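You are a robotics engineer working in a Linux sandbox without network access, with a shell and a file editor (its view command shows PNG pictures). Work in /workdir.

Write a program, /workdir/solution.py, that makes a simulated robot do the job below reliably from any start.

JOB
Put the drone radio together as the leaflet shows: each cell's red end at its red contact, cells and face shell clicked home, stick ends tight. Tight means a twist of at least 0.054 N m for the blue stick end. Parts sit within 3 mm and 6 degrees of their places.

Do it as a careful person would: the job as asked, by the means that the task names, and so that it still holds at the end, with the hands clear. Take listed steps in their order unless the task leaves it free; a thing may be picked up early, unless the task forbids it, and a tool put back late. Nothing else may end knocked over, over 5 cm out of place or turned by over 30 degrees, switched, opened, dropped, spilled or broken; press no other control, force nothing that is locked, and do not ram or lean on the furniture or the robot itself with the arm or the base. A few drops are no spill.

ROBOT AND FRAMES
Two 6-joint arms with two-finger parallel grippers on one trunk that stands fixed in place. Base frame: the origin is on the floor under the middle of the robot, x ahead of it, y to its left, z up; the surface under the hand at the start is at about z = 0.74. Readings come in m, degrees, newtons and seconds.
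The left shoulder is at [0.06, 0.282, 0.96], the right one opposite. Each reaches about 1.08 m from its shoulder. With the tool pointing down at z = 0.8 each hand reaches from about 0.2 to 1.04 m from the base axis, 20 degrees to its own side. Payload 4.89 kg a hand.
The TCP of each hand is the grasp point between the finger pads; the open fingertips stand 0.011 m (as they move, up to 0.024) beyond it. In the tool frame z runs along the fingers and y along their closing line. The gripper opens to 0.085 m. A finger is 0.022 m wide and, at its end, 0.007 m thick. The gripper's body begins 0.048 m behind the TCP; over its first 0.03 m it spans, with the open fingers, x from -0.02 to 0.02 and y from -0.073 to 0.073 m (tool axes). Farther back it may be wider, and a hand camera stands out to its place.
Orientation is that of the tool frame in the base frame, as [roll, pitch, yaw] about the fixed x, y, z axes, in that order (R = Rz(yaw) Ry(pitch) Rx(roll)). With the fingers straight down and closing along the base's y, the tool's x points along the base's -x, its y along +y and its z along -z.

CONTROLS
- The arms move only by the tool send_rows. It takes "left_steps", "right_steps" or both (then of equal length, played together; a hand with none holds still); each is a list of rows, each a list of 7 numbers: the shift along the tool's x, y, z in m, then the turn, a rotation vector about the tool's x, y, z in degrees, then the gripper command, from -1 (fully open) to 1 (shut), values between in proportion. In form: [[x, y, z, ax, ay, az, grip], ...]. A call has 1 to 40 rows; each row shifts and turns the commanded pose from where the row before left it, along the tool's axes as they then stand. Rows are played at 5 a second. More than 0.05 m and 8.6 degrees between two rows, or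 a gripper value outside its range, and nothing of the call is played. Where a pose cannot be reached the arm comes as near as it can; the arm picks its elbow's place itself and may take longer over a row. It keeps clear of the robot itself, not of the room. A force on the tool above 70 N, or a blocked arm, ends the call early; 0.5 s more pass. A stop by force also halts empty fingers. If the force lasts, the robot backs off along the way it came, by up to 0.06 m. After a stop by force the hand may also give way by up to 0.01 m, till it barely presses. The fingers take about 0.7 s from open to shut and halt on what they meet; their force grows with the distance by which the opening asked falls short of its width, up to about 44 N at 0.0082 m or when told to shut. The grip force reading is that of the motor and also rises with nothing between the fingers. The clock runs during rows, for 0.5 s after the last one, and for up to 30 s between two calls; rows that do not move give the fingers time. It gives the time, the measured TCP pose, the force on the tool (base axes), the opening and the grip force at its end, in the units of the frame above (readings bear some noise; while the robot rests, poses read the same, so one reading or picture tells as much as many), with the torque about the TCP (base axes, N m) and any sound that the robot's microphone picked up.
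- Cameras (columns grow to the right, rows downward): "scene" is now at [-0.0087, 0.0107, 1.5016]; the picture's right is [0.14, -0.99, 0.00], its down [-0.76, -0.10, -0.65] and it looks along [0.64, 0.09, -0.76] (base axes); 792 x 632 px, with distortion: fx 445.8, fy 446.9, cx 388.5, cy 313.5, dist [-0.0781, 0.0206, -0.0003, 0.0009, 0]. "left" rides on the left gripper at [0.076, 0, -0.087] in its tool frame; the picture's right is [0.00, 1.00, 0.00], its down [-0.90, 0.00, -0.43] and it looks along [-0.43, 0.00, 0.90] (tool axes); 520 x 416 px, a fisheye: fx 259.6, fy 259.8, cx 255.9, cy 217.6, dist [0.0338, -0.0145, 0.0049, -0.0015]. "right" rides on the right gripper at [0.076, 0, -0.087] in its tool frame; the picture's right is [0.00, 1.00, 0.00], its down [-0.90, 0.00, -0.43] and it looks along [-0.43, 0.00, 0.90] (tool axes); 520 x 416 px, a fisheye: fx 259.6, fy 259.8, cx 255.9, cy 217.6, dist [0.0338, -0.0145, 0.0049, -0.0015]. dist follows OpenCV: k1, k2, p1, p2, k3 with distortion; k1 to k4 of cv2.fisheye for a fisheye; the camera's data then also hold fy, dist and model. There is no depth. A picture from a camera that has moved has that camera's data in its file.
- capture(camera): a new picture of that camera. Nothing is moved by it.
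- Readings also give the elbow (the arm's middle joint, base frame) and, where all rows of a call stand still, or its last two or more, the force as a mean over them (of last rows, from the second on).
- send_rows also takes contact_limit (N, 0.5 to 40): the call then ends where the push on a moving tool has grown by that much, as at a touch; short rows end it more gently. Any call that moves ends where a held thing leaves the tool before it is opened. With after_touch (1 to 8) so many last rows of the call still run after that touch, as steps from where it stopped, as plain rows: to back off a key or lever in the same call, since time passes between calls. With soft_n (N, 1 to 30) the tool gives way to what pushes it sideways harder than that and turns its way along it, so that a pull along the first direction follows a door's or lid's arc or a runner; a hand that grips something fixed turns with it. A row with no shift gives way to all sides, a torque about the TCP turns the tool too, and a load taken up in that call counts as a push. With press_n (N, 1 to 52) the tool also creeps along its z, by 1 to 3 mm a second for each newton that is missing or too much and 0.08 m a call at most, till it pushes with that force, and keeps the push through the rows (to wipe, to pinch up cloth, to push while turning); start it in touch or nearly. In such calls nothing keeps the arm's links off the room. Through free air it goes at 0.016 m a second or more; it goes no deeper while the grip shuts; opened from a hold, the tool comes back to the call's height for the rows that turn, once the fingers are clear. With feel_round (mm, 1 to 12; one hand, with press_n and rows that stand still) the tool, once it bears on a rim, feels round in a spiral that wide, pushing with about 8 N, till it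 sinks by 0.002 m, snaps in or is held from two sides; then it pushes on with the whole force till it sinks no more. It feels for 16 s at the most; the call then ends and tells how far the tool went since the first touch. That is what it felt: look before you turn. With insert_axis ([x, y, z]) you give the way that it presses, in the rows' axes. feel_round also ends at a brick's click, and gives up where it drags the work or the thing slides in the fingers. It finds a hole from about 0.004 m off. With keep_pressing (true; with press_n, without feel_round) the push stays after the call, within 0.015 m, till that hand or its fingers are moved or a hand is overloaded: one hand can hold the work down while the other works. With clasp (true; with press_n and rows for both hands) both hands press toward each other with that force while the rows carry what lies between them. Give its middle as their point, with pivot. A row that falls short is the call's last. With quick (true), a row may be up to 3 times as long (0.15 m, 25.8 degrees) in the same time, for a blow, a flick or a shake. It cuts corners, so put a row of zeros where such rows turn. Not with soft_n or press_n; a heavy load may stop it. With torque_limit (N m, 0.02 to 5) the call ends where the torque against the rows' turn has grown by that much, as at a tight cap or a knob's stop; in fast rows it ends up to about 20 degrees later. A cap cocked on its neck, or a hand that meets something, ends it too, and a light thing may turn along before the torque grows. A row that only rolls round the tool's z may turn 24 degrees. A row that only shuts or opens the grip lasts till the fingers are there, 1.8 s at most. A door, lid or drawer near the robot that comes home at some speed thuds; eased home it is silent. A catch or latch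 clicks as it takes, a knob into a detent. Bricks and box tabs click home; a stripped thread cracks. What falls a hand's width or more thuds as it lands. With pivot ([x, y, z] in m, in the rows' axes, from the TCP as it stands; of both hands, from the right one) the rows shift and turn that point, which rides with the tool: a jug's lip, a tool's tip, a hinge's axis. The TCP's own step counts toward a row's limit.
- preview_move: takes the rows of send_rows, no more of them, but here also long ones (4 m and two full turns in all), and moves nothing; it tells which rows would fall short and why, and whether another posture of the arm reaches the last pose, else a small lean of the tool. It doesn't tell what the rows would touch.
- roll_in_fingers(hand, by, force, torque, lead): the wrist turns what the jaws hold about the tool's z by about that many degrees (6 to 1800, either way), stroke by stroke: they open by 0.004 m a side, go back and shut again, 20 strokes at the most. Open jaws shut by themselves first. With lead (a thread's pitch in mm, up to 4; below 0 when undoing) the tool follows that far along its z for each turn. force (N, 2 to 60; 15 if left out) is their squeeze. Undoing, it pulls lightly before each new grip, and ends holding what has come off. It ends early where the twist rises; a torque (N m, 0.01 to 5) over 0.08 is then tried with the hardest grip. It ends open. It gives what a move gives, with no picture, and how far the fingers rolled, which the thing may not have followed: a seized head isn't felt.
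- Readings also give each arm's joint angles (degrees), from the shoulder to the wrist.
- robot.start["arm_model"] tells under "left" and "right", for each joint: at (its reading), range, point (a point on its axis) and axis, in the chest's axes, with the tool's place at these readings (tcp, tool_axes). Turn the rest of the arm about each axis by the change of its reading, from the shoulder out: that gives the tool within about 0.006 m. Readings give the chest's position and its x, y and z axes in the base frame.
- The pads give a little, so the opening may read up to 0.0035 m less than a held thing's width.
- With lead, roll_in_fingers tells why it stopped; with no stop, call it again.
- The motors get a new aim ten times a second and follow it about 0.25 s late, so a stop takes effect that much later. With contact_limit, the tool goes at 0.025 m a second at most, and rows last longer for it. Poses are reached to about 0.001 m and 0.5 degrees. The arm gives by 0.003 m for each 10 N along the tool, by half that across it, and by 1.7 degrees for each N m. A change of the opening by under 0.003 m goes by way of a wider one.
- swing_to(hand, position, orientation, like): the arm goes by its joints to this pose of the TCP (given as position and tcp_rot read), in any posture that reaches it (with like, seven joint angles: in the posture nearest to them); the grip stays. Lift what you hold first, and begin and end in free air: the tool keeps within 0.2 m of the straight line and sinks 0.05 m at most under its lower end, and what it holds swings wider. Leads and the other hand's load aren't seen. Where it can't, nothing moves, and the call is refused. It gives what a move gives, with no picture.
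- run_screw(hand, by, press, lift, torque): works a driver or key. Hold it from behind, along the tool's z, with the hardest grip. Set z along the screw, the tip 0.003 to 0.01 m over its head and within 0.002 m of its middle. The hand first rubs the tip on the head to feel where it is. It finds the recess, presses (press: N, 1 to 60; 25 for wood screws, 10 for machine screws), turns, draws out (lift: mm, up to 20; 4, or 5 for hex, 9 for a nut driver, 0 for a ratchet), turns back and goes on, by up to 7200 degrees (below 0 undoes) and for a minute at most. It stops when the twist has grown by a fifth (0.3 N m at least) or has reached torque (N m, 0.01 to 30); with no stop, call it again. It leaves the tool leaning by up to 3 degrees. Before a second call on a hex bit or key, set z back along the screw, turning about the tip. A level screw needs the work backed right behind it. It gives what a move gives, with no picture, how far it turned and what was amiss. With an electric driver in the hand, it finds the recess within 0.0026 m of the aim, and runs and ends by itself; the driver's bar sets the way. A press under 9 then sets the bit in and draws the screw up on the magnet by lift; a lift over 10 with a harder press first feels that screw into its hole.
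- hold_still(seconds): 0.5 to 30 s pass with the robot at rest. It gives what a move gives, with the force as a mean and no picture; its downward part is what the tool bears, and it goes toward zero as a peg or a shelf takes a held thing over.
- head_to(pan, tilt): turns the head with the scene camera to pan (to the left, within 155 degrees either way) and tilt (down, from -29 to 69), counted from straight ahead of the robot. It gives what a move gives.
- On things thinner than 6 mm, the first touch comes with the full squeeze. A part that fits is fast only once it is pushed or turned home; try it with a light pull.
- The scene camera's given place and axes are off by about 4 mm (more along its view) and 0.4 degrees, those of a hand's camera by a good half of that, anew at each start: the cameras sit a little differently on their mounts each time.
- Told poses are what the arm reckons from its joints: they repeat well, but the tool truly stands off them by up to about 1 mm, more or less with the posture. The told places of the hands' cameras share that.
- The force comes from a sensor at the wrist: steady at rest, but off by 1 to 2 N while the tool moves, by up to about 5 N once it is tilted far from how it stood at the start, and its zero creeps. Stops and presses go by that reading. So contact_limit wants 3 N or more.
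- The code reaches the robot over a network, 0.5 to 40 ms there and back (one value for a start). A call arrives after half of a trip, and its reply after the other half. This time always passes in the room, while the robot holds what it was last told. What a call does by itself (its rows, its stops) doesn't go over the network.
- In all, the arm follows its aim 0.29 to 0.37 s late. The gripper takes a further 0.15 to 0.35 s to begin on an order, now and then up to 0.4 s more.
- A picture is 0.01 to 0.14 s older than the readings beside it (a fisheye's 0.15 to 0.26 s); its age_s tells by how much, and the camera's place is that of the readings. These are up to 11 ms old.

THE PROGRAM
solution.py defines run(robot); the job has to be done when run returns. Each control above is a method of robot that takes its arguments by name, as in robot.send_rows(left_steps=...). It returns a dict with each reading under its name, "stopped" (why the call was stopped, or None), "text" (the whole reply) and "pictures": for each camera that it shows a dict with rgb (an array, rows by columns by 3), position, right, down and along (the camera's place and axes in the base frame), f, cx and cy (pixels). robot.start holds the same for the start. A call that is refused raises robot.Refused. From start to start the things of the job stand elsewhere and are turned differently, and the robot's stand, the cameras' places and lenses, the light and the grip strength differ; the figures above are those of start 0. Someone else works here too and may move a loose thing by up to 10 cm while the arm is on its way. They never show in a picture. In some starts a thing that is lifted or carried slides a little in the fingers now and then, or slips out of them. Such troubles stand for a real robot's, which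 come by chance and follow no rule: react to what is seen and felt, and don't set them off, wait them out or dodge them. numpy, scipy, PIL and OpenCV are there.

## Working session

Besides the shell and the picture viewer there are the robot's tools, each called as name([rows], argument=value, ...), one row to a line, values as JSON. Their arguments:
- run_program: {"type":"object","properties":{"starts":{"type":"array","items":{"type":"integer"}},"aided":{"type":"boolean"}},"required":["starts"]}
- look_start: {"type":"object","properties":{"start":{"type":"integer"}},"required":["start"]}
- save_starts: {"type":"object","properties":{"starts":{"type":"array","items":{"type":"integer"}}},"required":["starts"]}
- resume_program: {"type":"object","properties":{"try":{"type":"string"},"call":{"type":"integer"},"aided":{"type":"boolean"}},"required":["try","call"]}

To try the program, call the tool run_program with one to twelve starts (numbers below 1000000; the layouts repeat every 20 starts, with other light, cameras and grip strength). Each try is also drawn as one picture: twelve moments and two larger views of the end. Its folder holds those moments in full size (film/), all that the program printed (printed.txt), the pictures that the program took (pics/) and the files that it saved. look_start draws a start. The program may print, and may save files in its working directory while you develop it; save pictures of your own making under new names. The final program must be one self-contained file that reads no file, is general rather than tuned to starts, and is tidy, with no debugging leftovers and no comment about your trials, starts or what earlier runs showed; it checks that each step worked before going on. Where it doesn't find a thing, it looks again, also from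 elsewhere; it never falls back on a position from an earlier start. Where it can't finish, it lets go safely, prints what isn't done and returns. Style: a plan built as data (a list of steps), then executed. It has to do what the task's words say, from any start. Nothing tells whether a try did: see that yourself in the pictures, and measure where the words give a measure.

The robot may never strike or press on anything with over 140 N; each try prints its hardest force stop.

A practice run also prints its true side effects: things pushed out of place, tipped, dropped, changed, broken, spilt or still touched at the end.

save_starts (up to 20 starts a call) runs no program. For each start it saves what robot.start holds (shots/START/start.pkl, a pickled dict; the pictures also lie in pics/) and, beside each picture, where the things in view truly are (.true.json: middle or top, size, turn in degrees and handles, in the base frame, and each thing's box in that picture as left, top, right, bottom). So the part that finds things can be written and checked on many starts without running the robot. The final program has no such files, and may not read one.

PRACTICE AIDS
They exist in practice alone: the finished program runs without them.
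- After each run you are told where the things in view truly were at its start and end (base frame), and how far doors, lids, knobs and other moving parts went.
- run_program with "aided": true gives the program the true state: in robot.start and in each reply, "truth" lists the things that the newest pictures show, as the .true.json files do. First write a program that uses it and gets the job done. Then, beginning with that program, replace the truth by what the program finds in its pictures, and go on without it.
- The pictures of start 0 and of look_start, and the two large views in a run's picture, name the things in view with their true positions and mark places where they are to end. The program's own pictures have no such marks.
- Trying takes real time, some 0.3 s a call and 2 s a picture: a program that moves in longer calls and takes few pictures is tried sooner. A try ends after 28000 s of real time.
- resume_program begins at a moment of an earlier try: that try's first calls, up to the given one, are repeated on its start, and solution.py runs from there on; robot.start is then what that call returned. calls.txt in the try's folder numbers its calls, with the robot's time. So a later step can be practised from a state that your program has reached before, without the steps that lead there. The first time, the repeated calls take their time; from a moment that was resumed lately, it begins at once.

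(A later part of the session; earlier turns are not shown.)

```bash
cd /workdir && sed -n 1,560p solution.py
```

```text
"""Puts the drone radio together: cells, gimbals, face shell and stick ends.

The parts are found by matching solid models of them to the cameras' pictures. Poses are
4 x 4 matrices in the base frame, lengths are metres and angles degrees unless noted.
"""
import functools
import itertools
from collections import namedtuple
from dataclasses import dataclass, field, replace

import cv2
import numpy as np
from scipy.spatial.transform import Rotation

MM = 0.001
TABLE = 0.740
UP = np.array([0.0, 0.0, 1.0])


# ---------------------------------------------------------------------------------------------
# Frames
# ---------------------------------------------------------------------------------------------

def turn(axes, degrees):
    return Rotation.from_euler(axes, degrees, degrees=True).as_matrix()


def spun(degrees):
    """The rotation by a rotation vector."""
    return Rotation.from_rotvec(degrees, degrees=True).as_matrix()


def frame(origin=(0.0, 0.0, 0.0), rotation=np.eye(3)):
    pose = np.eye(4)
    pose[:3, :3], pose[:3, 3] = rotation, origin
    return pose


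def inverse(pose):
    return frame(-pose[:3, :3].T @ pose[:3, 3], pose[:3, :3].T)


def apply(pose, points):
    return np.asarray(points) @ pose[:3, :3].T + pose[:3, 3]


def shifted(pose, shift):
    return frame(pose[:3, 3] + shift, pose[:3, :3])


def at_height(pose, z):
    return shifted(pose, UP * (z - pose[2, 3]))


def nudged(pose, twist, axes=np.eye(3)):
    """The pose shifted by twist[:3] and turned about its origin by twist[3:] (radians)."""
    spin = Rotation.from_rotvec(axes @ twist[3:]).as_matrix()
    return frame(pose[:3, 3] + axes @ twist[:3], spin @ pose[:3, :3])


def unit(vectors):
    return vectors / np.maximum(np.linalg.norm(vectors, axis=-1, keepdims=True), 1e-12)


def angle_between(a, b):
    return np.degrees(np.arccos(np.clip(unit(a) @ unit(b), -1, 1)))


def bearing(vector):
    return np.degrees(np.arctan2(vector[1], vector[0]))


def wrap(degrees):
    return (degrees + 180) % 360 - 180


def apart(a, b):
    """Horizontal distance between the origins of two poses."""
    return np.linalg.norm(a[:2, 3] - b[:2, 3])


def ramp(values, zero, one):
    """0 up to one bound, 1 from the other on, and in proportion between them."""
    return np.clip((values - zero) / (one - zero), 0, 1)


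def best_first(scored):
    """Tuples that begin with a score, sorted by it."""
    return sorted(scored, key=lambda entry: -entry[0])


# ---------------------------------------------------------------------------------------------
# Solid models
# ---------------------------------------------------------------------------------------------

# Where two finishes meet, the one listed first tells how the edge looks: its side is the higher
# one in the given mix of red, green and blue. Polished steel mirrors its surroundings.
FINISHES = ('red', 'green', 'blue', 'ring', 'steel', 'black', 'gloss', 'white', 'none')
RED, GREEN, BLUE, RING, STEEL, BLACK, GLOSS, WHITE, NONE = range(len(FINISHES))
EDGE_MIX = np.array([[1, -1, 0], [-1, 1, 0], [-1, 0, 1], [0, 0, 1], [0, 0, 0], [-1, 0, 0],
                     [-1, 0, 0], [0, 0, 1], [0, 0, 0]], np.float32)
SHADE_OF = np.array([RED, GREEN, BLUE, WHITE, STEEL, BLACK, BLACK, WHITE, NONE])

# On a toppled gimbal the polished ring shows white where it faces up, and the black case may shine.
ON_ITS_SIDE = np.array([RED, GREEN, BLUE, STEEL, RING, GLOSS, GLOSS, WHITE, NONE])

SKIN = 0.5 * MM  # by how much the parts are bigger than they look

Solid = namedtuple('Solid', 'finish round centre half traced')


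def box(finish, x, y, half_x, half_y, bottom, top, traced=True):
    """A box, in millimetres. The outline of a traced solid is used to measure poses."""
    return Solid(finish, False, np.array([x, y, (bottom + top) / 2]) * MM,
                 np.array([half_x, half_y, (top - bottom) / 2]) * MM, traced)


def rod(finish, x, y, radius, bottom, top, traced=True):
    """An upright cylinder, in millimetres."""
    return box(finish, x, y, radius, radius, bottom, top, traced)._replace(round=True)


class Model:
    """A union of boxes and cylinders."""

    def __init__(self, solids, spacing=1.5 * MM):
        self.solids, self.spacing = solids, spacing
        self.finish = np.array([s.finish for s in solids])
        self.round = np.array([s.round for s in solids])
        self.centres = np.array([s.centre for s in solids])
        self.halves = np.array([s.half for s in solids])
        low, high = (self.centres - self.halves).min(0), (self.centres + self.halves).max(0)
        self.middle, self.half = (low + high) / 2, (high - low) / 2
        self.radius = np.linalg.norm(self.half)
        self.creases = [line for s in solids if s.traced for line in self._creases(s)]

    def _line(self, middle, direction, half):
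        steps = np.linspace(-half, half, max(1, int(2 * half / self.spacing)) + 2)[1:-1]
        return middle + steps[:, None] * direction, np.tile(direction, (len(steps), 1))

    def _creases(self, solid):
        axes, faces = np.eye(3), (1, -1) if solid.half[2] > 0.3 * MM else (1,)
        if solid.round:
            count = max(12, int(2 * np.pi * solid.half[0] / self.spacing))
            angles = np.linspace(0, 2 * np.pi, count, endpoint=False)
            out = np.column_stack([np.cos(angles), np.sin(angles), 0 * angles])
            for side in faces:
                yield solid.centre + solid.half * (out + side * UP), np.cross(UP, out)
            return
        for along in np.flatnonzero(solid.half > 0.9 * self.spacing):
            first, second = np.delete(axes, along, axis=0)
            for one, other in itertools.product((1, -1), faces):
                middle = solid.centre + solid.half * (one * first + other * second)
                yield self._line(middle, axes[along], 0.92 * solid.half[along])

    def outline(self, eye):
        """Points and tangents of all edges that may show from a point of the model's frame."""
        lines = list(self.creases)
        for solid in self.solids:
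            offset = (eye - solid.centre)[:2]
            distance = np.linalg.norm(offset)
            if solid.round and solid.traced and solid.half[2] > 2 * MM and distance > solid.half[0]:
                for side in (1, -1):
                    angle = np.arctan2(offset[1], offset[0])
                    angle += side * np.arccos(solid.half[0] / distance)
                    middle = solid.centre + solid.half * [np.cos(angle), np.sin(angle), 0]
                    lines.append(self._line(middle, UP, solid.half[2]))
        return [np.concatenate(column) for column in zip(*lines)]

    def cast(self, eye, rays):
        """Distance and finish that each unit ray from the eye meets first."""
        depth, finish = np.full(len(rays), np.inf), np.full(len(rays), NONE)
        ahead = rays @ (self.middle - eye)
        close = np.flatnonzero(np.sum((self.middle - eye) ** 2) - ahead ** 2 < self.radius ** 2)
        rays = np.where(np.abs(rays[close]) < 1e-9, 1e-9, rays[close])
        offset = eye - self.centres
        enter, leave = np.zeros((len(rays), len(offset))), np.inf
        for axis in range(3):
            middle = np.outer(1 / rays[:, axis], -offset[:, axis])
            spread = np.outer(1 / np.abs(rays[:, axis]), self.halves[:, axis])
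            enter, leave = np.maximum(enter, middle - spread), np.minimum(leave, middle + spread)
        if self.round.any():
            flat = offset[self.round, :2]
            a, b = np.sum(rays[:, :2] ** 2, 1)[:, None], rays[:, :2] @ flat.T
            c = np.sum(flat ** 2, 1) - self.halves[self.round, 0] ** 2
            root = np.sqrt(np.maximum(b * b - a * c, 0))
            enter[:, self.round] = np.maximum(enter[:, self.round], (-b - root) / a)
            leave[:, self.round] = np.minimum(leave[:, self.round], (-b + root) / a)
        enter[enter >= leave] = np.inf
        depth[close] = enter.min(1)
        finish[close] = np.where(np.isfinite(depth[close]), self.finish[enter.argmin(1)], NONE)
        return depth, finish

    def lowest(self, rotation):
        """The height of the lowest point over the origin when the model is so turned."""
        halves = np.abs(rotation[2]) * self.halves
        across = np.where(self.round, np.hypot(*halves[:, :2].T), halves[:, :2].sum(1))
        return np.min(self.centres @ rotation[2] - across - halves[:, 2]) - SKIN

    def lattice(self, count=5):
        """Points that fill the bounds of the solids, so many along each edge."""
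        steps = np.array(list(itertools.product(np.linspace(-1, 1, count), repeat=3)))
        return (self.centres[:, None] + self.halves[:, None] * steps).reshape(-1, 3)

    def distance(self, points):
        """Distance of each point from the model; negative inside."""
        offset = np.abs(points[:, None] - self.centres)
        excess = offset - self.halves
        radial = np.hypot(offset[..., 0], offset[..., 1]) - self.halves[:, 0]
        excess[:, self.round, 0], excess[:, self.round, 1] = radial[:, self.round], -1
        outside = np.linalg.norm(np.maximum(excess, 0), axis=-1)
        return (outside + np.minimum(excess.max(-1), 0)).min(1)


Body = namedtuple('Body', 'model pose')


def cast(bodies, eye, rays):
    """Distance, finish and index of the body that each ray meets first."""
    depth, finish = np.full(len(rays), np.inf), np.full(len(rays), NONE)
    owner = np.full(len(rays), -1)
    for index, (model, pose) in enumerate(bodies):
        hit, hit_finish = model.cast(apply(inverse(pose), eye), rays @ pose[:3, :3])
        if model is GIMBAL and pose[2, 2] < 0.7:
            hit_finish = ON_ITS_SIDE[hit_finish]
        first = hit < depth
        depth[first], finish[first], owner[first] = hit[first], hit_finish[first], index
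    return depth, finish, owner


def clearance(bodies, points):
    """Distance of each point from the nearest of the bodies."""
    gaps = [model.distance(apply(inverse(pose), points)) for model, pose in bodies]
    return np.min(gaps, axis=0) if gaps else np.full(len(points), np.inf)


def back_shell_model():
    """x runs along the shell towards the cells' red contacts, y towards the antenna."""
    solids = [box(BLACK, 0, 0, 84.6, 58.6, 0, 3.7, False), box(GREEN, 0, 21, 19.9, 28.9, 3.7, 5.4),
              box(BLACK, 0, 65, 4, 6, 3, 11, False), box(BLACK, 0, 75.5, 20, 4.5, 2, 12, False)]
    solids += [box(BLACK, x, y, half, half, 5.4, 6.2) for x, y, half in
               ((0, 20, 6), (-10, 40, 3), (9, 39, 2.5), (-8, 2, 2), (10, 2, 2))]
    for side in (1, -1):
        bay, pocket = 40 * side, 48 * side
        solids += [box(BLACK, 83.5 * side, 0, 1.5, 54, 3.7, 13),
                   box(BLACK, 0, 57.5 * side, 80, 1.5, 3.7, 13),
                   box(RED, bay + 10, -31, 5.2, 1.7, 3.7, 3.9),
                   box(RED, bay + 10, -31, 1.7, 5.2, 3.7, 3.9),
                   box(RED, bay + 34.6, -31, 1.6, 6.1, 3.7, 21.7),
                   box(STEEL, bay - 34.5, -31, 1.5, 6, 3.7, 22, False)]
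        for end in (1, -1):
            solids += [rod(BLACK, 80 * side, 54 * end, 5, 3.7, 13, False),
                       box(BLACK, pocket + 22 * end, 22, 1.7, 23.3, 3.7, 10.85, end != side),
                       box(BLACK, pocket, 22 + 21.8 * end, 23.3, 1.5, 3.7, 11, False),
                       box(BLACK, bay + 22 * end, -31, 2.5, 12, 3.7, 8, False),
                       box(BLACK, bay + 22 * end, -41.5, 2.5, 1.5, 3.7, 20, False),
                       box(BLACK, bay + 22 * end, -20.5, 2.5, 1.5, 3.7, 20, False)]
    return Model(solids, 2 * MM)


def face_shell_model():
    """The axes are those of the back shell; the lug in the middle is its handle."""
    solids = [box(WHITE, 0, 0, 85, 54, 0.5, 20), box(WHITE, 0, 0, 80, 59, 0.5, 20),
              box(STEEL, 0, 0, 6, 11, 20, 34, False),
              box(BLACK, 0, -36, 26.8, 13.8, 20, 20.1),
              box(STEEL, 0, -36, 23.5, 10.7, 20, 20.2, False)]
    for side in (1, -1):
        solids.append(rod(BLACK, 48 * side, 22, 18.3, 20, 20.05, False))
        solids += [rod(WHITE, 80 * side, y, 5, 0.5, 20, False) for y in (54, -54)]
        solids += [rod(BLACK, x * side, y, 3.9, 20, 21.4)
                   for x, y in ((42, -28), (42, -43), (58, -35))]
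    return Model(solids, 2 * MM)


BACK_SHELL = back_shell_model()
FACE_SHELL = face_shell_model()
CELL = Model([rod(GREEN, 0, 0, 8.7, -32.3, 19.5), rod(RED, 0, 0, 8.7, 19.5, 32.2),
              rod(STEEL, 0, 0, 7, -32.4, -32, False), rod(STEEL, 0, 0, 3.5, 32, 33, False)])
GIMBAL = Model([box(BLACK, 0, 0, 19.9, 19.9, 0.6, 21.1), rod(STEEL, 0, 0, 18, 21.1, 29.7, False),
                rod(STEEL, 0, 0, 18.05, 21.1, 21.2), rod(RING, 0, 0, 18.1, 29.7, 29.9),
                rod(BLACK, 0, 0, 14.35, 29.9, 30.15), rod(STEEL, 0, 0, 2.2, 30, 45, False)])
STICK_END = Model([rod(BLUE, 0, 0, 6.05, 0.7, 13), rod(BLUE, 0, 0, 6.4, 13, 15.6, False),
                   rod(BLUE, 0, 0, 6.85, 15.6, 17.6)], 1 * MM)


def fingertip_depth(gap):
    """How far the fingertips stand beyond the TCP at an opening."""
    return np.interp(gap / MM, (0, 21, 32, 42, 64, 85), (24, 24.2, 23.2, 22, 17.7, 10.7)) * MM


def gripper_model(gap):
    """Fingers, their links and the palm, in the tool frame."""
    inner, tip = gap / 2 / MM, fingertip_depth(gap) / MM
    solids = [box(NONE, 0, 0, 38, 40, -110, -62, False)]
    for side in (1, -1):
        solids += [box(NONE, 0, side * (inner + 3.8), 11.3, 4, tip - 40, tip, False),
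                   box(NONE, 0, side * (inner + 11), 7, 4, tip - 40, tip - 11, False),
                   box(NONE, 0, side * (inner + 11), 14, 9, tip - 60, tip - 36, False),
                   box(NONE, 0, side * (inner + 28), 14, 10, tip - 70, tip - 42, False),
                   box(NONE, 0, side * (inner / 4 + 40), 20, 24, -85, tip - 60, False)]
    return Model(solids)


@functools.lru_cache(maxsize=None)
def gripper_points(gap):
    """Points on the gripper, its camera and the wrist, in the tool frame."""
    behind = Model([box(NONE, 68, 0, 28, 22, -112, -76), box(NONE, 0, 0, 42, 42, -260, -110)])
    return np.r_[gripper_model(gap).lattice(), behind.lattice()]


# ---------------------------------------------------------------------------------------------
# Pictures
# ---------------------------------------------------------------------------------------------

WOOD = np.array([172, 147, 115], np.float32)
WORK_AREA = ((0.30, -0.36), (0.93, 0.52))


def camera_pose(picture):
    axes = np.column_stack([picture['right'], picture['down'], picture['along']])
    return frame(picture['position'], Rotation.from_matrix(axes).as_matrix())


@dataclass
class Camera:
    """What is learnt about a camera: the table's hue in it and how it truly sits on its mount."""
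    hue: np.ndarray = None
    correction: np.ndarray = field(default_factory=lambda: np.zeros(6))


class View:
    """A picture, balanced on the wood of the table. Blinds are bodies that block the sight."""

    def __init__(self, picture, camera, blinds=()):
        self.camera, self.blinds = camera, list(blinds)
        self.told = camera_pose(picture)
        self.fisheye = picture['model'] == 'fisheye'
        self.focal = np.array([picture['f'], picture['fy']])
        self.centre = np.array([picture['cx'], picture['cy']])
        self.dist = picture['dist']
        self.image = self._balanced(picture['rgb'].astype(np.float32))

    @property
    def pose(self):
        return nudged(self.told, self.camera.correction, self.told[:3, :3])

    def _balanced(self, rgb):
        smooth = cv2.blur(rgb, (3, 3)) + 1
        if self.camera.hue is None:
            (x0, y0), (x1, y1) = WORK_AREA
            grid = np.mgrid[x0:x1:0.01, y0:y1 - 0.2:0.01, TABLE:TABLE + 1].reshape(3, -1).T
            hues = -np.diff(np.log(self.sample(smooth, self.project(grid)) + 1e-3), axis=-1)
            hues = hues[(hues[:, 1] > 0.16) & (hues[:, 0] > 0) & (hues[:, 0] < 0.32)]
            near = np.linalg.norm(hues[:, None] - hues[::10], axis=-1) < 0.04
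            self.camera.hue = np.median(hues[near[:, near.sum(0).argmax()]], axis=0)
        hues = -np.diff(np.log(smooth), axis=-1)
        wood = (np.linalg.norm(hues - self.camera.hue, axis=-1) < 0.07) & (smooth[..., 1] > 50)
        level = np.median(smooth[wood, 1]) if wood.mean() > 0.02 else WOOD[1]
        tint = np.exp([self.camera.hue[0], 0, -self.camera.hue[1]])
        return (rgb * WOOD / (level * tint)).astype(np.float32)

    def project(self, points, pose=None):
        local = apply(inverse(self.pose if pose is None else pose), points)
        k = self.dist
        if self.fisheye:
            radius = np.hypot(local[..., 0], local[..., 1]) + 1e-12
            theta = np.arctan2(radius, local[..., 2])
            scale = theta * np.polyval([k[3], k[2], k[1], k[0], 1], theta ** 2) / radius
            return local[..., :2] * scale[..., None] * self.focal + self.centre
        x, y = np.moveaxis(local[..., :2] / np.maximum(local[..., 2:], 1e-3), -1, 0)
        square = x * x + y * y
        scale = np.polyval([k[4], k[1], k[0], 1], square)
        bent = [x * scale + 2 * k[2] * x * y + k[3] * (square + 2 * x * x),
                y * scale + 2 * k[3] * x * y + k[2] * (square + 2 * y * y)]
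        return np.stack(bent, -1) * self.focal + self.centre

    @staticmethod
    def sample(image, pixels):
        """The image at an array of pixel positions."""
        flat = pixels.reshape(-1, 2).astype(np.float32)
        padded = np.resize(flat, (len(flat) // 256 + 1, 256, 2))
        values = cv2.remap(image, padded, None, cv2.INTER_LINEAR).reshape(-1, 3)
        return values[:len(flat)].reshape(pixels.shape[:-1] + (3,))

    def sees(self, points):
        """Which of the points are in the picture and not behind a blind."""
        pose, pixels = self.pose, self.project(points)
        rays = unit(points - pose[:3, 3])
        inside = np.all((pixels > 3) & (pixels < np.array(self.image.shape[1::-1]) - 4), axis=-1)
        inside &= rays @ pose[:3, 2] > np.cos(np.radians(59))
        depth = cast(self.blinds, pose[:3, 3], rays[inside])[0]
        inside[inside] = depth > np.linalg.norm(points[inside] - pose[:3, 3], axis=-1)
        return inside

    def shows_table(self, points):
        """At which points the picture has the hue of the bare table."""
        colours = self.sample(cv2.blur(self.image, (3, 3)), self.project(points)) + 1
        off_hue = np.linalg.norm(np.diff(np.log(colours / WOOD), axis=-1), axis=-1)
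        return (off_hue < 0.08) & (colours[..., 1] > 60)

    def shades(self, points):
        """For each shade, how surely the picture shows it at each point."""
        red, green, blue = np.moveaxis(self.sample(self.image, self.project(points)) + 5, -1, 0)
        light = (red + green + blue) / 3
        warmth, greenness = (red - blue) / light, (green - np.maximum(red, blue)) / green
        plain = ramp(np.abs(warmth), 0.3, 0.15) * ramp(greenness, 0.2, 0.1)
        return {RED: ramp((red - np.maximum(green, blue)) / red, 0.3, 0.5) * ramp(red, 50, 80),
                GREEN: ramp(greenness, 0.08, 0.22),
                BLUE: ramp((blue - red) / blue, 0.25, 0.5) * ramp(green / red, 0.9, 1.2),
                BLACK: ramp(light, 95, 70) * np.maximum(plain, ramp(light, 55, 40)),
                GLOSS: ramp(light, 180, 150) * plain * 0.85,
                WHITE: ramp(light, 90, 125) * plain}


# ---------------------------------------------------------------------------------------------
# Finding parts
# ---------------------------------------------------------------------------------------------

def grid_about(centre, counts, step, z):
    """A level grid of points that reaches so many steps from a centre along x and along y."""
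    x, y = np.meshgrid(*[c + np.arange(-n, n + 1) * step for c, n in zip(centre, counts)],
                       indexing='ij')
    return np.stack([x, y, np.full_like(x, z)], -1)


def centred(model, rotation, middle):
    """The pose of a model whose middle is at a point."""
    return frame(middle - rotation @ model.middle, rotation)


def resting(model, rotation, xy, floor=TABLE):
    """The pose of a model whose middle is over xy and whose lowest point is on the floor."""
    return at_height(centred(model, rotation, [*xy[:2], 0]), floor - model.lowest(rotation))


def shades_of(bodies, eye, grid):
    """The shades in which the bodies cover a grid of points, seen from the eye."""
    return SHADE_OF[cast(bodies, eye, unit(grid.reshape(-1, 3) - eye))[1]].reshape(grid.shape[:2])


def likeness(kind, pose, eye, grid, maps):
    """For each shift of a pose, how much more of each shade is where it belongs than elsewhere."""
    shade = shades_of([Body(kind.model, pose)], eye, grid)
    region = cv2.dilate((shade != NONE).astype(np.uint8), np.ones((7, 7), np.uint8)) > 0
    scores = []
    for wanted, seen in maps.items():
        inside, outside = shade == wanted, region & (shade != wanted) & (shade != STEEL)
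        weight = inside / max(inside.sum(), 4) - outside / outside.sum()
        scores.append(cv2.matchTemplate(seen, weight.astype(np.float32), cv2.TM_CCORR))
    return np.mean(scores, axis=0)


def spot(kind, view, area, known=(), fallen=False, floor=TABLE):
    """Rough poses, as (score, pose), at which a picture shows a kind of part within an area.

    The area is searched tile by tile, since a part looks different from each direction.
    """
    eye, step, z = view.pose[:3, 3], kind.grain, floor + kind.level
    low, size = np.array(area[0]), np.subtract(area[1], area[0])
    tiles = np.ceil(size / (kind.tile * (eye[2] - z))).astype(int)
    search = np.ceil(size / tiles / 2 / step).astype(int)
    margin = np.full(2, int((kind.model.radius + 8 * MM) / step))
    attitudes, spots = kind.attitudes + (kind.tumbles if fallen else []), []
    for tile in np.ndindex(*tiles):
        centre = low + (np.array(tile) + 0.5) * size / tiles
        grid = grid_about(centre, margin + search, step, z)
        maps = view.shades(grid)
        if min(maps[shade].sum() for shade in kind.shades) < 4:
            continue
        seen = view.sees(grid.reshape(-1, 3)).reshape(grid.shape[:2])
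        explained = shades_of(known, eye, grid)
        maps = {s: (maps[s] * (seen & (explained != s))).astype(np.float32) for s in kind.shades}
        if min(shade_map.sum() for shade_map in maps.values()) < 4:
            continue
        grid = grid_about(centre, margin, step, z)
        poses = [resting(kind.model, attitude, centre, floor) for attitude in attitudes]
        scores = np.array([likeness(kind, pose, eye, grid, maps) for pose in poses])
        best = scores.max(0)
        peaks = (best >= cv2.dilate(best, np.ones((7, 7), np.uint8))) & (best > 0.2)
        for i, j in np.argwhere(peaks):
            shift = np.array([i - search[0], j - search[1], 0]) * step
            spots.append((best[i, j], shifted(poses[scores[:, i, j].argmax()], shift)))
    return distinct(kind, spots)


def middle_of(kind, pose):
    return apply(pose, kind.model.middle)


def distinct(kind, rated):
    """The best of each cluster of (score, pose) pairs, best first."""
    kept = []
    for score, pose in best_first(rated):
        gaps = [np.linalg.norm(middle_of(kind, pose) - middle_of(kind, p)) for _, p in kept]
        if min(gaps, default=1) > 1.6 * kind.model.half.min():
            kept.append((score, pose))
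    return kept


# ---------------------------------------------------------------------------------------------
# Measuring poses
# ---------------------------------------------------------------------------------------------

Edges = namedtuple('Edges', 'points normals found weights finishes')
Fit = namedtuple('Fit', 'pose quality', defaults=(0.0,))
BLUR_DOUBT = 0.4  # pixels by which blur may swell or shrink all patches of one finish


def trace(view, bodies, others, reach):
    """Finds the bodies' visible edges in a picture, up to reach pixels from where they belong."""
    eye = view.pose[:3, 3]
    points, tangents = [], []
    for model, pose in bodies:
        local_points, local_tangents = model.outline(apply(inverse(pose), eye))
        points.append(apply(pose, local_points))
        tangents.append(local_tangents @ pose[:3, :3].T)
    points, tangents = np.concatenate(points), np.concatenate(tangents)
    sight = points - eye
    distance = np.linalg.norm(sight, axis=1)
    across = unit(np.cross(sight, tangents)) * (distance / view.focal[0])[:, None]
    offsets = np.array([-1.8, -0.3, 0.3, 1.8])
    probes = points + offsets[:, None, None] * across
    depth, finish, owner = (values.reshape(4, -1) for values in cast(
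        list(bodies) + list(others), eye, unit(probes.reshape(-1, 3) - eye)))
    lead, second = np.minimum(finish[1], finish[2]), np.maximum(finish[1], finish[2])
    usable = (SHADE_OF[lead] != SHADE_OF[second]) & EDGE_MIX[lead].any(axis=1)
    usable &= (finish[0] == finish[1]) & (finish[2] == finish[3])
    usable &= np.minimum(depth[1], depth[2]) > distance - 5 * MM
    usable &= np.any((owner[1:3] >= 0) & (owner[1:3] < len(bodies)), axis=0)
    usable &= np.abs(np.sum(unit(sight) * tangents, axis=1)) < 0.95
    for side in (-3, 3):
        usable[usable] = view.sees((points + side * across)[usable])
    if not usable.any():
        return Edges(np.zeros((0, 3)), np.zeros((0, 2)), np.zeros((0, 2)), np.zeros(0), lead[:0])
    across *= np.where(finish[2] == lead, 1, -1)[:, None]
    points, tangents, across, lead = points[usable], tangents[usable], across[usable], lead[usable]

    pixels = view.project(points)
    along = unit(view.project(points + 0.2 * MM * tangents) - pixels)
    normals = along[:, ::-1] * [1, -1]
    normals *= np.sign(np.sum((view.project(points + across) - pixels) * normals, 1))[:, None]
    steps = np.arange(-reach - 1.5, reach + 1.6, 0.5)
    spots = (pixels[:, None, None] + steps[:, None, None] * normals[:, None, None]
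             + np.array([-1, 0, 1])[:, None] * along[:, None, None])
    profile = np.einsum('nsc,nc->ns', view.sample(view.image, spots).mean(2), EDGE_MIX[lead])
    slope = (profile[:, 4:] + profile[:, 3:-1] - profile[:, 1:-3] - profile[:, :-4]) / 3
    steps = steps[2:-2]
    before, here, after = slope[:, :-2], slope[:, 1:-1], slope[:, 2:]
    merit = here * ((here >= before) & (here > after)) * np.exp(-0.5 * (steps[1:-1] / reach) ** 2)
    pick = np.arange(len(merit)), merit.argmax(1)
    bend = np.maximum(2 * here[pick] - before[pick] - after[pick], 1e-6)
    offset = steps[1:-1][pick[1]] + np.clip(0.25 * (after[pick] - before[pick]) / bend, -0.5, 0.5)
    found = pixels + offset[:, None] * normals
    return Edges(points, normals, found, ramp(merit[pick], 3, 12), lead)


def misses(view, edges, motion=np.eye(4), camera=None):
    """Pixels by which the model's edges, moved by a motion, miss those that were found."""
    pixels = view.project(apply(motion, edges.points), camera)
    return np.sum((pixels - edges.found) * edges.normals, axis=1)
```

```bash
cd /workdir && sed -n 560,1060p solution.py
```

```text
    return np.sum((pixels - edges.found) * edges.normals, axis=1)


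def fit(parts, pose, views, freedom, others=(), axes=np.eye(3), calibrate=None,
        reaches=(7, 7, 5, 4, 3, 2, 2, 2)):
    """Refines the pose of rigidly joined parts until their edges lie on those in the views.

    freedom gives the doubt in the first guess: three shifts (mm) and three turns (degrees) in
    the given axes. With calibrate, the mount of that camera is refined along with the pose.
    """
    doubt = np.r_[np.array(freedom[:3]) * MM, np.radians(freedom[3:])]
    state = np.zeros(6)
    if calibrate:
        doubt = np.r_[doubt, [3 * MM, 3 * MM, 6 * MM], [np.radians(0.4)] * 3]
        state = np.r_[state, calibrate.correction]
    guess = pose
    for reach in reaches:
        bodies = [Body(model, pose @ place) for model, place in parts]
        traced = [(view, trace(view, bodies, others, reach)) for view in views]

        def errors(trial):
            motion = nudged(guess, trial[:6], axes) @ inverse(pose)
            return np.concatenate([
                misses(view, edges, motion,
                       nudged(view.told, trial[6:], view.told[:3, :3]) if calibrate else None)
                for view, edges in traced])

        strength = np.concatenate([edges.weights for _, edges in traced])
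        if len(strength) < 8:
            return Fit(guess)
        error = errors(state)
        jacobian = np.column_stack([(errors(state + 1e-5 * e) - error) / 1e-5
                                    for e in np.eye(len(state))])
        blur = np.eye(len(FINISHES))[np.concatenate([edges.finishes for _, edges in traced])]
        jacobian = np.column_stack([jacobian, blur])
        prior = np.r_[doubt, np.full(len(FINISHES), BLUR_DOUBT)] ** -2
        change = np.zeros(len(prior))
        for _ in range(5):
            weight = strength / (1 + ((error + jacobian @ change) / (0.25 * reach)) ** 2)
            normal = jacobian.T @ (weight[:, None] * jacobian) + np.diag(prior)
            pull = prior * np.r_[state, np.zeros(len(FINISHES))]
            change = -np.linalg.solve(normal, jacobian.T @ (weight * error) + pull)
        state = state + change[:len(state)]
        pose = nudged(guess, state[:6], axes)
        if calibrate:
            calibrate.correction = state[6:]
    return Fit(pose, np.mean(strength * (np.abs(error + jacobian @ change) < 1)))


class Patch:
    """What a view shows about a place, sampled for comparing with poses of a kind of part."""

    def __init__(self, kind, view, middle, known, margin=12 * MM, coarseness=0.5):
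        self.kind, self.eye, self.step = kind, view.pose[:3, 3], kind.grain * coarseness
        count = int((kind.model.radius + margin) / self.step)
        grid = grid_about(middle[:2], (count, count), self.step, middle[2])
        points, self.shape = grid.reshape(-1, 3), grid.shape[:2]
        self.seen, self.maps = view.sees(points), view.shades(points)
        self.rays = unit(points - self.eye)
        self.depth, self.finish, _ = cast(known, self.eye, self.rays)

    def resemblance(self, pose, fallen=False):
        """The overlap, from 0 to 1, of the part's shades with where a pose puts them.

        A fallen part must also show something that the known bodies do not account for.
        """
        depth, finish, _ = cast([Body(self.kind.model, pose)], self.eye, self.rays)
        own = depth < self.depth
        finish = np.where(own, finish, self.finish)
        away = cv2.distanceTransform((~own).reshape(self.shape).astype(np.uint8), cv2.DIST_L2, 3)
        away = away.ravel() * self.step
        usable = (away < 10 * MM) & self.seen & (finish != STEEL)
        if np.sum(usable & own) < 0.3 * max(1, np.sum(own & (finish != STEEL))):
            return np.nan
        scores, news, stray, glossy = [], 0, 0, finish == GLOSS
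        for shade in self.kind.shades:
            due, shown = SHADE_OF[finish] == shade, self.maps[shade]
            shown = np.where(glossy, np.maximum(shown, self.maps[GLOSS]) * due, shown)
            inside, outside = usable & due & own, usable & ~due & (own | np.isinf(self.depth))
            if inside.sum() * self.step ** 2 > 2 * self.kind.grain ** 2:
                spill = shown[outside] @ np.where(away[outside] > 3 * MM, self.kind.overrun, 1)
                scores.append(shown[inside].sum() / (inside.sum() + spill))
                news += self.maps[shade][inside & (SHADE_OF[self.finish] != shade)].sum()
            else:
                stray += shown[outside].sum()
        if not scores:
            return np.nan
        area = np.sum(usable & own)
        credit = ramp(news / area, 0.02, 0.2) / (1 + 10 * stray / area) if fallen else 1
        return credit * np.mean(scores)

# ---------------------------------------------------------------------------------------------
# The kinds of part
# ---------------------------------------------------------------------------------------------

@dataclass(eq=False)
class Kind:
    """A kind of part: how it looks, how it lies and how it is taken."""
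    name: str
    model: Model
    shades: tuple           # the shades that tell it from other things
    grain: float            # resolution of the search for it
    tile: float             # width of that search's tiles, over the camera's height
    level: float            # height of its telling features when it rests
    attitudes: list         # the ways in which it normally rests
    tumbles: list           # the other ways in which it may lie after a fall
    freedom: tuple          # doubt in a pose found by that search, see fit()
    rating: float = 0.0     # the least rating of a true sighting from close by
    overrun: float = 1.0    # the weight of its shades well beyond its outline, as on a plug
    spins: tuple = (0,)     # turns about its z that leave it the same
    jaws: tuple = ()        # bearings about its z at which the fingers can close; none if round
    spans: tuple = ()       # its widths between the fingers along its x, y and z, in millimetres
    play: float = 0.0       # by how much more they open to take it
    pinch: float = 0.0      # the place on its z that is pinched ...
    depth: float = 0.0      # ... how far the fingertips reach beyond that ...
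    slack: float = 0.0      # ... and by how much they may fall short
    loom: float = 0.0       # by how much it seems nearer to the camera than it is when held


def headings(step, lean=0, span=360):
    return [turn('yz', (lean, heading)) for heading in np.arange(0, span, step)]


QUARTERS, ALL_ROUND = (0, 90, 180, 270), tuple(range(0, 360, 15))
ON_TABLE = (10, 10, 0.02, 0.02, 0.02, 6)
IN_FINGERS = (2, 0.5, 2, 0.5, 4, 0.5)
ANYHOW = (8, 8, 8, 15, 15, 15)
PROP_HEIGHT = 20 * MM   # of the blocks and rests on which a part may lie

BACK = Kind('back shell', BACK_SHELL, (BLACK, GREEN), grain=4 * MM, tile=3, level=7 * MM,
            attitudes=headings(10), tumbles=[], freedom=ON_TABLE)
FACE = Kind('face shell', FACE_SHELL, (WHITE, BLACK), grain=3 * MM, tile=3, level=20 * MM,
            attitudes=headings(10), tumbles=[], freedom=ON_TABLE, rating=0.4, jaws=QUARTERS,
            spans=(12, 22, 34), play=14 * MM, pinch=28 * MM, depth=6 * MM, slack=3 * MM,
            loom=0.4 * MM)
CELLS = Kind('cell', CELL, (GREEN, RED), grain=2 * MM, tile=0.5, level=9 * MM,
             attitudes=headings(15, 90),
             tumbles=headings(45, 60) + headings(45, 120) + headings(360) + headings(360, 180),
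             freedom=(8, 8, 4, 10, 10, 10), rating=0.45,
             spans=(18, 18, 65), play=14 * MM, pinch=0, depth=7 * MM, slack=4 * MM, loom=0.7 * MM)
GIMBALS = Kind('gimbal', GIMBAL, (BLACK, WHITE), grain=1.5 * MM, tile=0.3, level=26 * MM,
               attitudes=headings(15, span=90),
               tumbles=headings(30, 90) + headings(45, 25) + headings(45, 140),
               freedom=ON_TABLE, rating=0.38, spins=QUARTERS, jaws=QUARTERS,
               spans=(40, 40, 45), play=14 * MM, pinch=15 * MM, depth=5.5 * MM, slack=6 * MM)
ENDS = Kind('stick end', STICK_END, (BLUE,), grain=1.5 * MM, tile=0.3, level=10 * MM,
            attitudes=headings(360), tumbles=headings(30, 90) + headings(360, 180),
            freedom=(8, 8, 5, 0.02, 0.02, 0.02), rating=0.6, overrun=3, spins=ALL_ROUND,
            spans=(14, 14, 18), play=12 * MM, pinch=11 * MM, depth=7 * MM, slack=8.5 * MM,
            loom=0.7 * MM)

Part = namedtuple('Part', 'kind pose')


def body_of(part):
    return Body(part.kind.model, part.pose)


def least_resemblance(pose, patches, fallen):
    scores = np.array([patch.resemblance(pose, fallen) for patch in patches])
    return np.nanmin(scores) if np.isfinite(scores).any() else 0.0


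def overlap(kind, pose, views, known, fallen=False):
    """The least resemblance over those views that show the part."""
    patches = [Patch(kind, view, middle_of(kind, pose), known) for view in views]
    return least_resemblance(pose, patches, fallen)


def rate(kind, pose, views, known, freedom, axes=np.eye(3), fallen=False):
    """Refines the pose of a part and rates, from 0 to 1, how well the views bear it out.

    No part can be sunk in the table, and a fallen one has to lie on something.
    """
    pose, quality = fit([(kind.model, np.eye(4))], pose, views, freedom, known, axes)
    rise = pose[2, 3] + kind.model.lowest(pose[:3, :3]) - TABLE
    afloat = min(rise - PROP_HEIGHT, clearance(known, apply(pose, kind.model.lattice(3))).min())
    credible = ramp(max(-rise, afloat if fallen else 0), 12 * MM, 5 * MM)
    return credible * quality * overlap(kind, pose, views, known, fallen), pose


def guesses_after_fall(kind, pose, views, known):
    """The likeliest poses, at any height and in any attitude, of what the first view shows."""
    middle = middle_of(kind, pose)
    sight = unit(middle - views[0].pose[:3, 3])
    patches = [Patch(kind, view, middle, known, 30 * MM, 1) for view in views[:2]]
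    merit = functools.partial(least_resemblance, patches=patches, fallen=True)

    def climb(pose, steps):
        """Shifts a pose for as long as its resemblance grows."""
        best = merit(pose)
        for step, shift in itertools.product(steps, (sight, *np.eye(3)[:2])):
            for sign in (1, -1):
                while (trial := merit(shifted(pose, sign * step * shift))) > best:
                    best, pose = trial, shifted(pose, sign * step * shift)
        return best, pose

    rises = np.arange(-4, 42, 4) * MM
    pose = max((shifted(pose, sight * rise / sight[2]) for rise in rises), key=merit)
    poses = [centred(kind.model, rotation, middle_of(kind, pose))
             for rotation in kind.tumbles + kind.attitudes[::3]]
    poses = sorted(poses, key=merit, reverse=True)[:16]
    climbed = best_first(climb(other, (6 * MM, 2 * MM)) for other in poses + [pose])
    return [pose, *poses[:3], *(other for _, other in climbed[:4])]


def sightings(kind, views, area, known, fallen=False, most=4):
    """Where two or more views agree on a kind of part, as (rating, pose), best first."""
    source = {id(pose): (score, pose, view) for view in views
              for score, pose in spot(kind, view, area, known, fallen)}
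    rated = []
    for _, pose in distinct(kind, [found[:2] for found in source.values()])[:most]:
        first, middle = source[id(pose)][2], middle_of(kind, pose)
        rest = [view for view in views if view is not first and view.sees(middle[None])[0]]
        seeing = [first] + sorted(rest, key=lambda view: apart(view.pose, pose))[:2]
        if rest and fallen:
            rated += [rate(kind, guess, seeing, known, ANYHOW, fallen=True)
                      for guess in guesses_after_fall(kind, pose, seeing, known)]
        elif rest:
            rated.append(rate(kind, pose, seeing, known, kind.freedom))
    return unexplained(kind, rated, known)


def unexplained(kind, rated, known):
    """The (rating, pose) pairs, best first, that lie neither in a known body nor in each other."""
    kept = []
    for rating, pose in best_first(rated):
        bodies = [*known, *(Body(kind.model, other) for _, other in kept)]
        if clearance(bodies, middle_of(kind, pose)[None])[0] > 4 * MM:
            kept.append((rating, pose))
    return kept


def hole_first(pose, views):
    """The pose of a stick end, turned end for end if the views show its dark hole at the head."""
    turned = pose @ frame(2 * STICK_END.middle, turn('x', 180))
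    circle = np.array([rotation[:, 0] for rotation in headings(30)])
    evidence = 0
    for view, (foot, sign) in itertools.product(views, ((pose, 1), (turned, -1))):
        squareness = foot[:3, 2] @ unit(foot[:3, 3] - view.pose[:3, 3])
        centre, rim = (view.sample(view.image, view.project(apply(foot, circle * radius)))[:, 2] + 1
                       for radius in (1 * MM, 4.2 * MM))
        evidence += sign * ramp(squareness, 0.45, 0.9) * (0.65 - centre.min() / np.median(rim))
    return turned if evidence < 0 else pose


# ---------------------------------------------------------------------------------------------
# Ways to hold a part
# ---------------------------------------------------------------------------------------------

LEANS = (-30, 60)   # how far the tool can lean near the table, with its camera down and up


def top_of(part, up=UP):
    """The direction of a part that points up when it is mounted; for a cell, that nearest to up."""
    axis = part.pose[:3, 2]
    return unit(up - axis * (axis @ up) + [1e-6, 0, 0]) if part.kind is CELLS else axis


def width_of(held):
    """The width between the fingers of a part whose pose is given in the tool frame."""
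    return held.kind.spans[np.abs(held.pose[1, :3]).argmax()] * MM


def righting(held):
    """The tool's lean for setting a held part down, and the quarter turns that it is then off."""
    top = top_of(held, -UP)
    if abs(top[1]) > 0.7:
        return 0, 2
    tilt = np.degrees(np.arctan2(top[0], -top[2]))
    quarters = next(n for n in (0, 1, -1, 2, -2) if LEANS[0] - 15 <= tilt - 90 * n <= LEANS[1] + 15)
    return np.clip(tilt - 90 * quarters, *LEANS), abs(quarters)


def closing_lines(part):
    """The directions along which the fingers can close on a part as it lies."""
    kind, axes = part.kind, part.pose[:3, :3]
    if not kind.jaws and abs(axes[2, 2]) < np.cos(np.radians(8)):
        lines = [unit(np.cross(UP, axes[:, 2])), axes[:, 2]]
        lines += [-line for line in lines]
    else:
        lines = [axes @ turn('z', angle)[:, 0] for angle in kind.jaws or ALL_ROUND]
    return [line for line in lines if abs(line[2]) < 0.5]


def pinches(part):
    """Poses of the tool that pinch a part, each with the price of being out of the ordinary."""
    kind, pose = part
    for line in closing_lines(part):
        down, top = unit(line * line[2] - UP), top_of(part)
        tilt = np.degrees(np.arctan2(np.cross(top, down) @ line, -down @ top))
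        tilt *= abs(top @ line) < 0.7
        crosswise = kind is CELLS and abs(line @ pose[:3, 2]) < 0.5
        places = (0, 12, -12, 24, -24) if crosswise else (0,)
        for lean in {np.clip(tilt, -30, 30), *([-30, -15, 0, 15, 30] if abs(tilt) > 10 else [])}:
            along = spun(line * lean) @ down
            axes = np.column_stack([np.cross(line, along), line, along])
            held = Part(kind, inverse(frame(rotation=axes)) @ pose)
            width = width_of(held)
            price = abs(wrap(tilt - lean)) / 8 + 8 * righting(held)[1] + width / MM / kind.spans[0]
            for place, aside in itertools.product(places, (0, 4, -4, 8, -8)):
                pinch = frame(apply(pose, UP * (kind.pinch + place * MM)), axes)
                yield (price + (abs(place) + abs(aside)) / 2,
                       pinch @ frame([aside * MM, 0, kind.depth - fingertip_depth(width)]))


def setting(held, seat):
    """The pose of the tool that puts a held part at a seat, with the camera towards the robot."""
    kind, in_tool = held
    if kind is CELLS:
        along, down = in_tool[:3, 2], -top_of(held, -UP)
        axes = np.column_stack([down, np.cross(along, down), along])
        return seat @ inverse(frame(in_tool[:3, 3], axes))
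    tools = [seat @ frame(rotation=turn('z', spin)) @ inverse(in_tool) for spin in kind.spins]
    return min(tools, key=lambda tool: abs(heading_of(tool)))


# ---------------------------------------------------------------------------------------------
# Hands
# ---------------------------------------------------------------------------------------------

CAMERA_MOUNT = frame((0.0756, 0, -0.0872), turn('zy', (90, -25.46)))
SHOULDERS = {'left': (0.06, 0.42, 0.96), 'right': (0.06, -0.42, 0.96)}   # on the first joint's axis
ARM_OFFSET, WRIST_LENGTH, HAND_LENGTH = 0.1335, 0.1, 0.242
STILL = np.zeros(6)
OPEN = 0.085
REACH = 0.795
WRIST_RANGE = 168
ROW_TURN = 8

Posture = namedtuple('Posture', 'swing twist stretch height')


class Setback(Exception):
    """An attempt at a step went wrong; another may be made."""


def tool_rotation(heading, lean=np.zeros(3)):
    """Fingers down and camera looking along a heading, then leaned by a rotation vector."""
    return spun(lean) @ turn('xyz', (180, 0, 180 + heading))


def lean_of(tool):
    return unit(np.cross(-UP, tool[:3, 2])) * angle_between(-UP, tool[:3, 2])


def heading_of(tool):
    return bearing(spun(-lean_of(tool)) @ -tool[:3, 0])


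class Hand:
    """One arm with its gripper and camera. aim is the commanded pose of the tool."""

    def __init__(self, robot, side):
        self.robot, self.side = robot, side
        self.shoulder = np.array(SHOULDERS[side])
        self.camera = Camera()
        self.calibrated = False
        self.grip = -1.0
        self.held = None    # a part in the fingers, with its pose in the tool frame
        self.lost = None    # a part that has left them, with the pose at which it did
        self.sounds = ''
        self._read(robot.start)
        self.aim = self.pose

    def _read(self, reply):
        side, text = self.side, reply.get('text', '')
        self.pose = frame(reply[side + '_position'], turn('xyz', reply[side + '_tcp_rot']))
        self.gap = reply[side + '_finger_gap']
        self.torque = np.array(reply[side + '_ft_torque'])
        self.stopped = reply.get('stopped') or ('out of reach' if 'out of reach' in text else '')
        self.sounds += ' '.join(line for line in text.splitlines() if line.startswith('heard'))

    def call(self, control, resync=False, **arguments):
        """Uses one of the robot's controls, and notices if the held part is lost meanwhile."""
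        reply = getattr(self.robot, control)(**arguments)
        self._read(reply)
        if resync or self.stopped:
            self.aim = self.pose
        if self.held and ('left the tool' in self.stopped or self.gap < 0.6 * width_of(self.held)):
            self.held, self.lost = None, Part(self.held.kind, self.pose @ self.held.pose)
            raise Setback(f'the {self.lost.kind.name} slipped out of the fingers')
        return reply

    def send(self, rows, **options):
        """Plays rows of shifts and turns. Tells whether they all ran."""
        for first in range(0, len(rows), 40):
            steps = [[*map(float, row), self.grip] for row in rows[first:first + 40]]
            self.call('send_rows', resync='press_n' in options,
                      **{self.side + '_steps': steps}, **options)
            if self.stopped:
                return False
        return True

    def posture(self, tool):
        """How the arm stands at a pose of the tool."""
        wrist = apply(tool, -UP * HAND_LENGTH) - self.shoulder
        offset = np.copysign(ARM_OFFSET, self.shoulder[1])
        skew = np.arcsin(np.clip(offset / np.hypot(*wrist[:2]), -1, 1))
        swing = bearing(wrist) + np.degrees(skew)
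        across = turn('z', swing)[:, 1]
        ahead = unit(np.cross(tool[:3, 2], across))
        forearm = wrist - WRIST_LENGTH * ahead + offset * across
        return Posture(swing, angle_between(ahead, -tool[:3, 0]), np.linalg.norm(forearm),
                       self.shoulder[2] + forearm[2] - TABLE)

    def reaches(self, tool):
        posture = self.posture(tool)
        return posture.twist < WRIST_RANGE and posture.stretch < REACH and posture.height > 0.12

    def winding(self, tool):
        """The heading of a pose of the tool, counted from the middle of the wrist's range."""
        swing = self.posture(tool).swing
        return swing + wrap(heading_of(tool) - swing)

    def rows_to(self, goal, step):
        """Rows along a straight line, with the wrist turning the way that its range allows."""
        start = self.aim
        first, last = self.winding(start), self.winding(goal)
        shift, lean = goal[:3, 3] - start[:3, 3], lean_of(goal) - lean_of(start)
        turning = abs(last - first) + np.linalg.norm(lean)
        count = int(max(np.linalg.norm(shift) / step, turning / ROW_TURN)) + 1
        rows = []
        if np.allclose(start, goal, atol=5e-5):
            return rows
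        for part in np.arange(1, count + 1) / count:
            rotation = tool_rotation(first + part * (last - first), lean_of(start) + part * lean)
            change = inverse(self.aim) @ frame(start[:3, 3] + part * shift, rotation)
            spin = Rotation.from_matrix(change[:3, :3]).as_rotvec(degrees=True)
            row = np.r_[np.round(change[:3, 3], 4), np.round(spin, 2)]
            self.aim = self.aim @ frame(row[:3], spun(row[3:]))
            rows.append(row)
        return rows

    def move(self, *goals, step=0.03):
        """Moves through free air, from goal to goal, and comes to rest."""
        rows = [row for goal in goals for row in self.rows_to(goal, step)]
        if not self.send(rows + [STILL] * 4):
            raise Setback(f'the {self.side} arm was stopped: {self.stopped}')
        if np.linalg.norm(self.pose[:3, 3] - goals[-1][:3, 3]) > 6 * MM:
            self.aim = self.pose
            raise Setback(f'the {self.side} arm fell short')

    def feel(self, goal, limit, step=2 * MM):
        """Moves slowly until the push has grown by a limit. Tells whether it got there freely."""
        return self.send(self.rows_to(goal, step) + [STILL] * 2, contact_limit=limit)

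    def travel(self, goal, height, frontier):
        """Goes up, over and down. Beyond the frontier, an x, it only goes straight in and out."""
        goals = [goal]
        turning = abs(self.winding(goal) - self.winding(self.aim))
        turning += angle_between(self.aim[:3, 2], goal[:3, 2])
        if apart(self.aim, goal) > 0.05 or turning > 30:
            first, last = (at_height(pose, max(height, pose[2, 3])) for pose in (self.aim, goal))
            inside = [shifted(end, [min(0, frontier - end[0, 3]), 0, 0]) for end in (first, last)]
            goals = [first, *inside, last, goal]
        elif goal[2, 3] > self.aim[2, 3]:
            goals = [at_height(self.aim, goal[2, 3]), goal]
        self.move(*goals, step=0.025 if self.held else 0.04)

    def overhang(self):
        """How far the fingers, or what they hold, reach below the TCP."""
        if not self.held:
            return fingertip_depth(0)
        model, pose = body_of(self.held)
        return apply(pose, model.middle)[2] + np.abs(pose[2, :3]) @ model.half

    def open(self, gap):
        self.held = None
        self.grip = float(np.clip(1 - 2 * gap / OPEN, -1, 1))
        self.send([STILL])

    def shut(self):
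        self.open(0)

    @property
    def pinching(self):
        return self.grip == 1

    def twist(self, degrees):
        """Turns the tool about its z and tells the torque about the vertical that it then bears."""
        self.send(self.rows_to(self.aim @ frame(rotation=turn('z', degrees)), MM))
        return self.torque[2]

    def look(self):
        """A picture. Its camera's place also tells best where the tool has come to."""
        picture = self.robot.capture(camera=self.side)['pictures'][self.side]
        self.aim = self.pose = camera_pose(picture) @ inverse(CAMERA_MOUNT)
        return View(picture, self.camera, [Body(gripper_model(self.gap), self.pose)])


# ---------------------------------------------------------------------------------------------
# The bench
# ---------------------------------------------------------------------------------------------

PARKING = {'left': (0.35, 0.52, 1.08), 'right': (0.35, -0.52, 1.08)}
SURVEY = [(0.50, 0.38), (0.64, 0.38), (0.64, 0.18), (0.50, 0.18),
          (0.50, -0.02), (0.64, -0.02), (0.64, -0.20), (0.50, -0.20)]
SURVEY_SHIFTS = [(0, 0), (0.05, 0.08), (-0.09, -0.07), (0.04, -0.09)]
SURVEY_HEIGHT = TABLE + 0.26
LOOK_HEIGHT = TABLE + 0.105
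```

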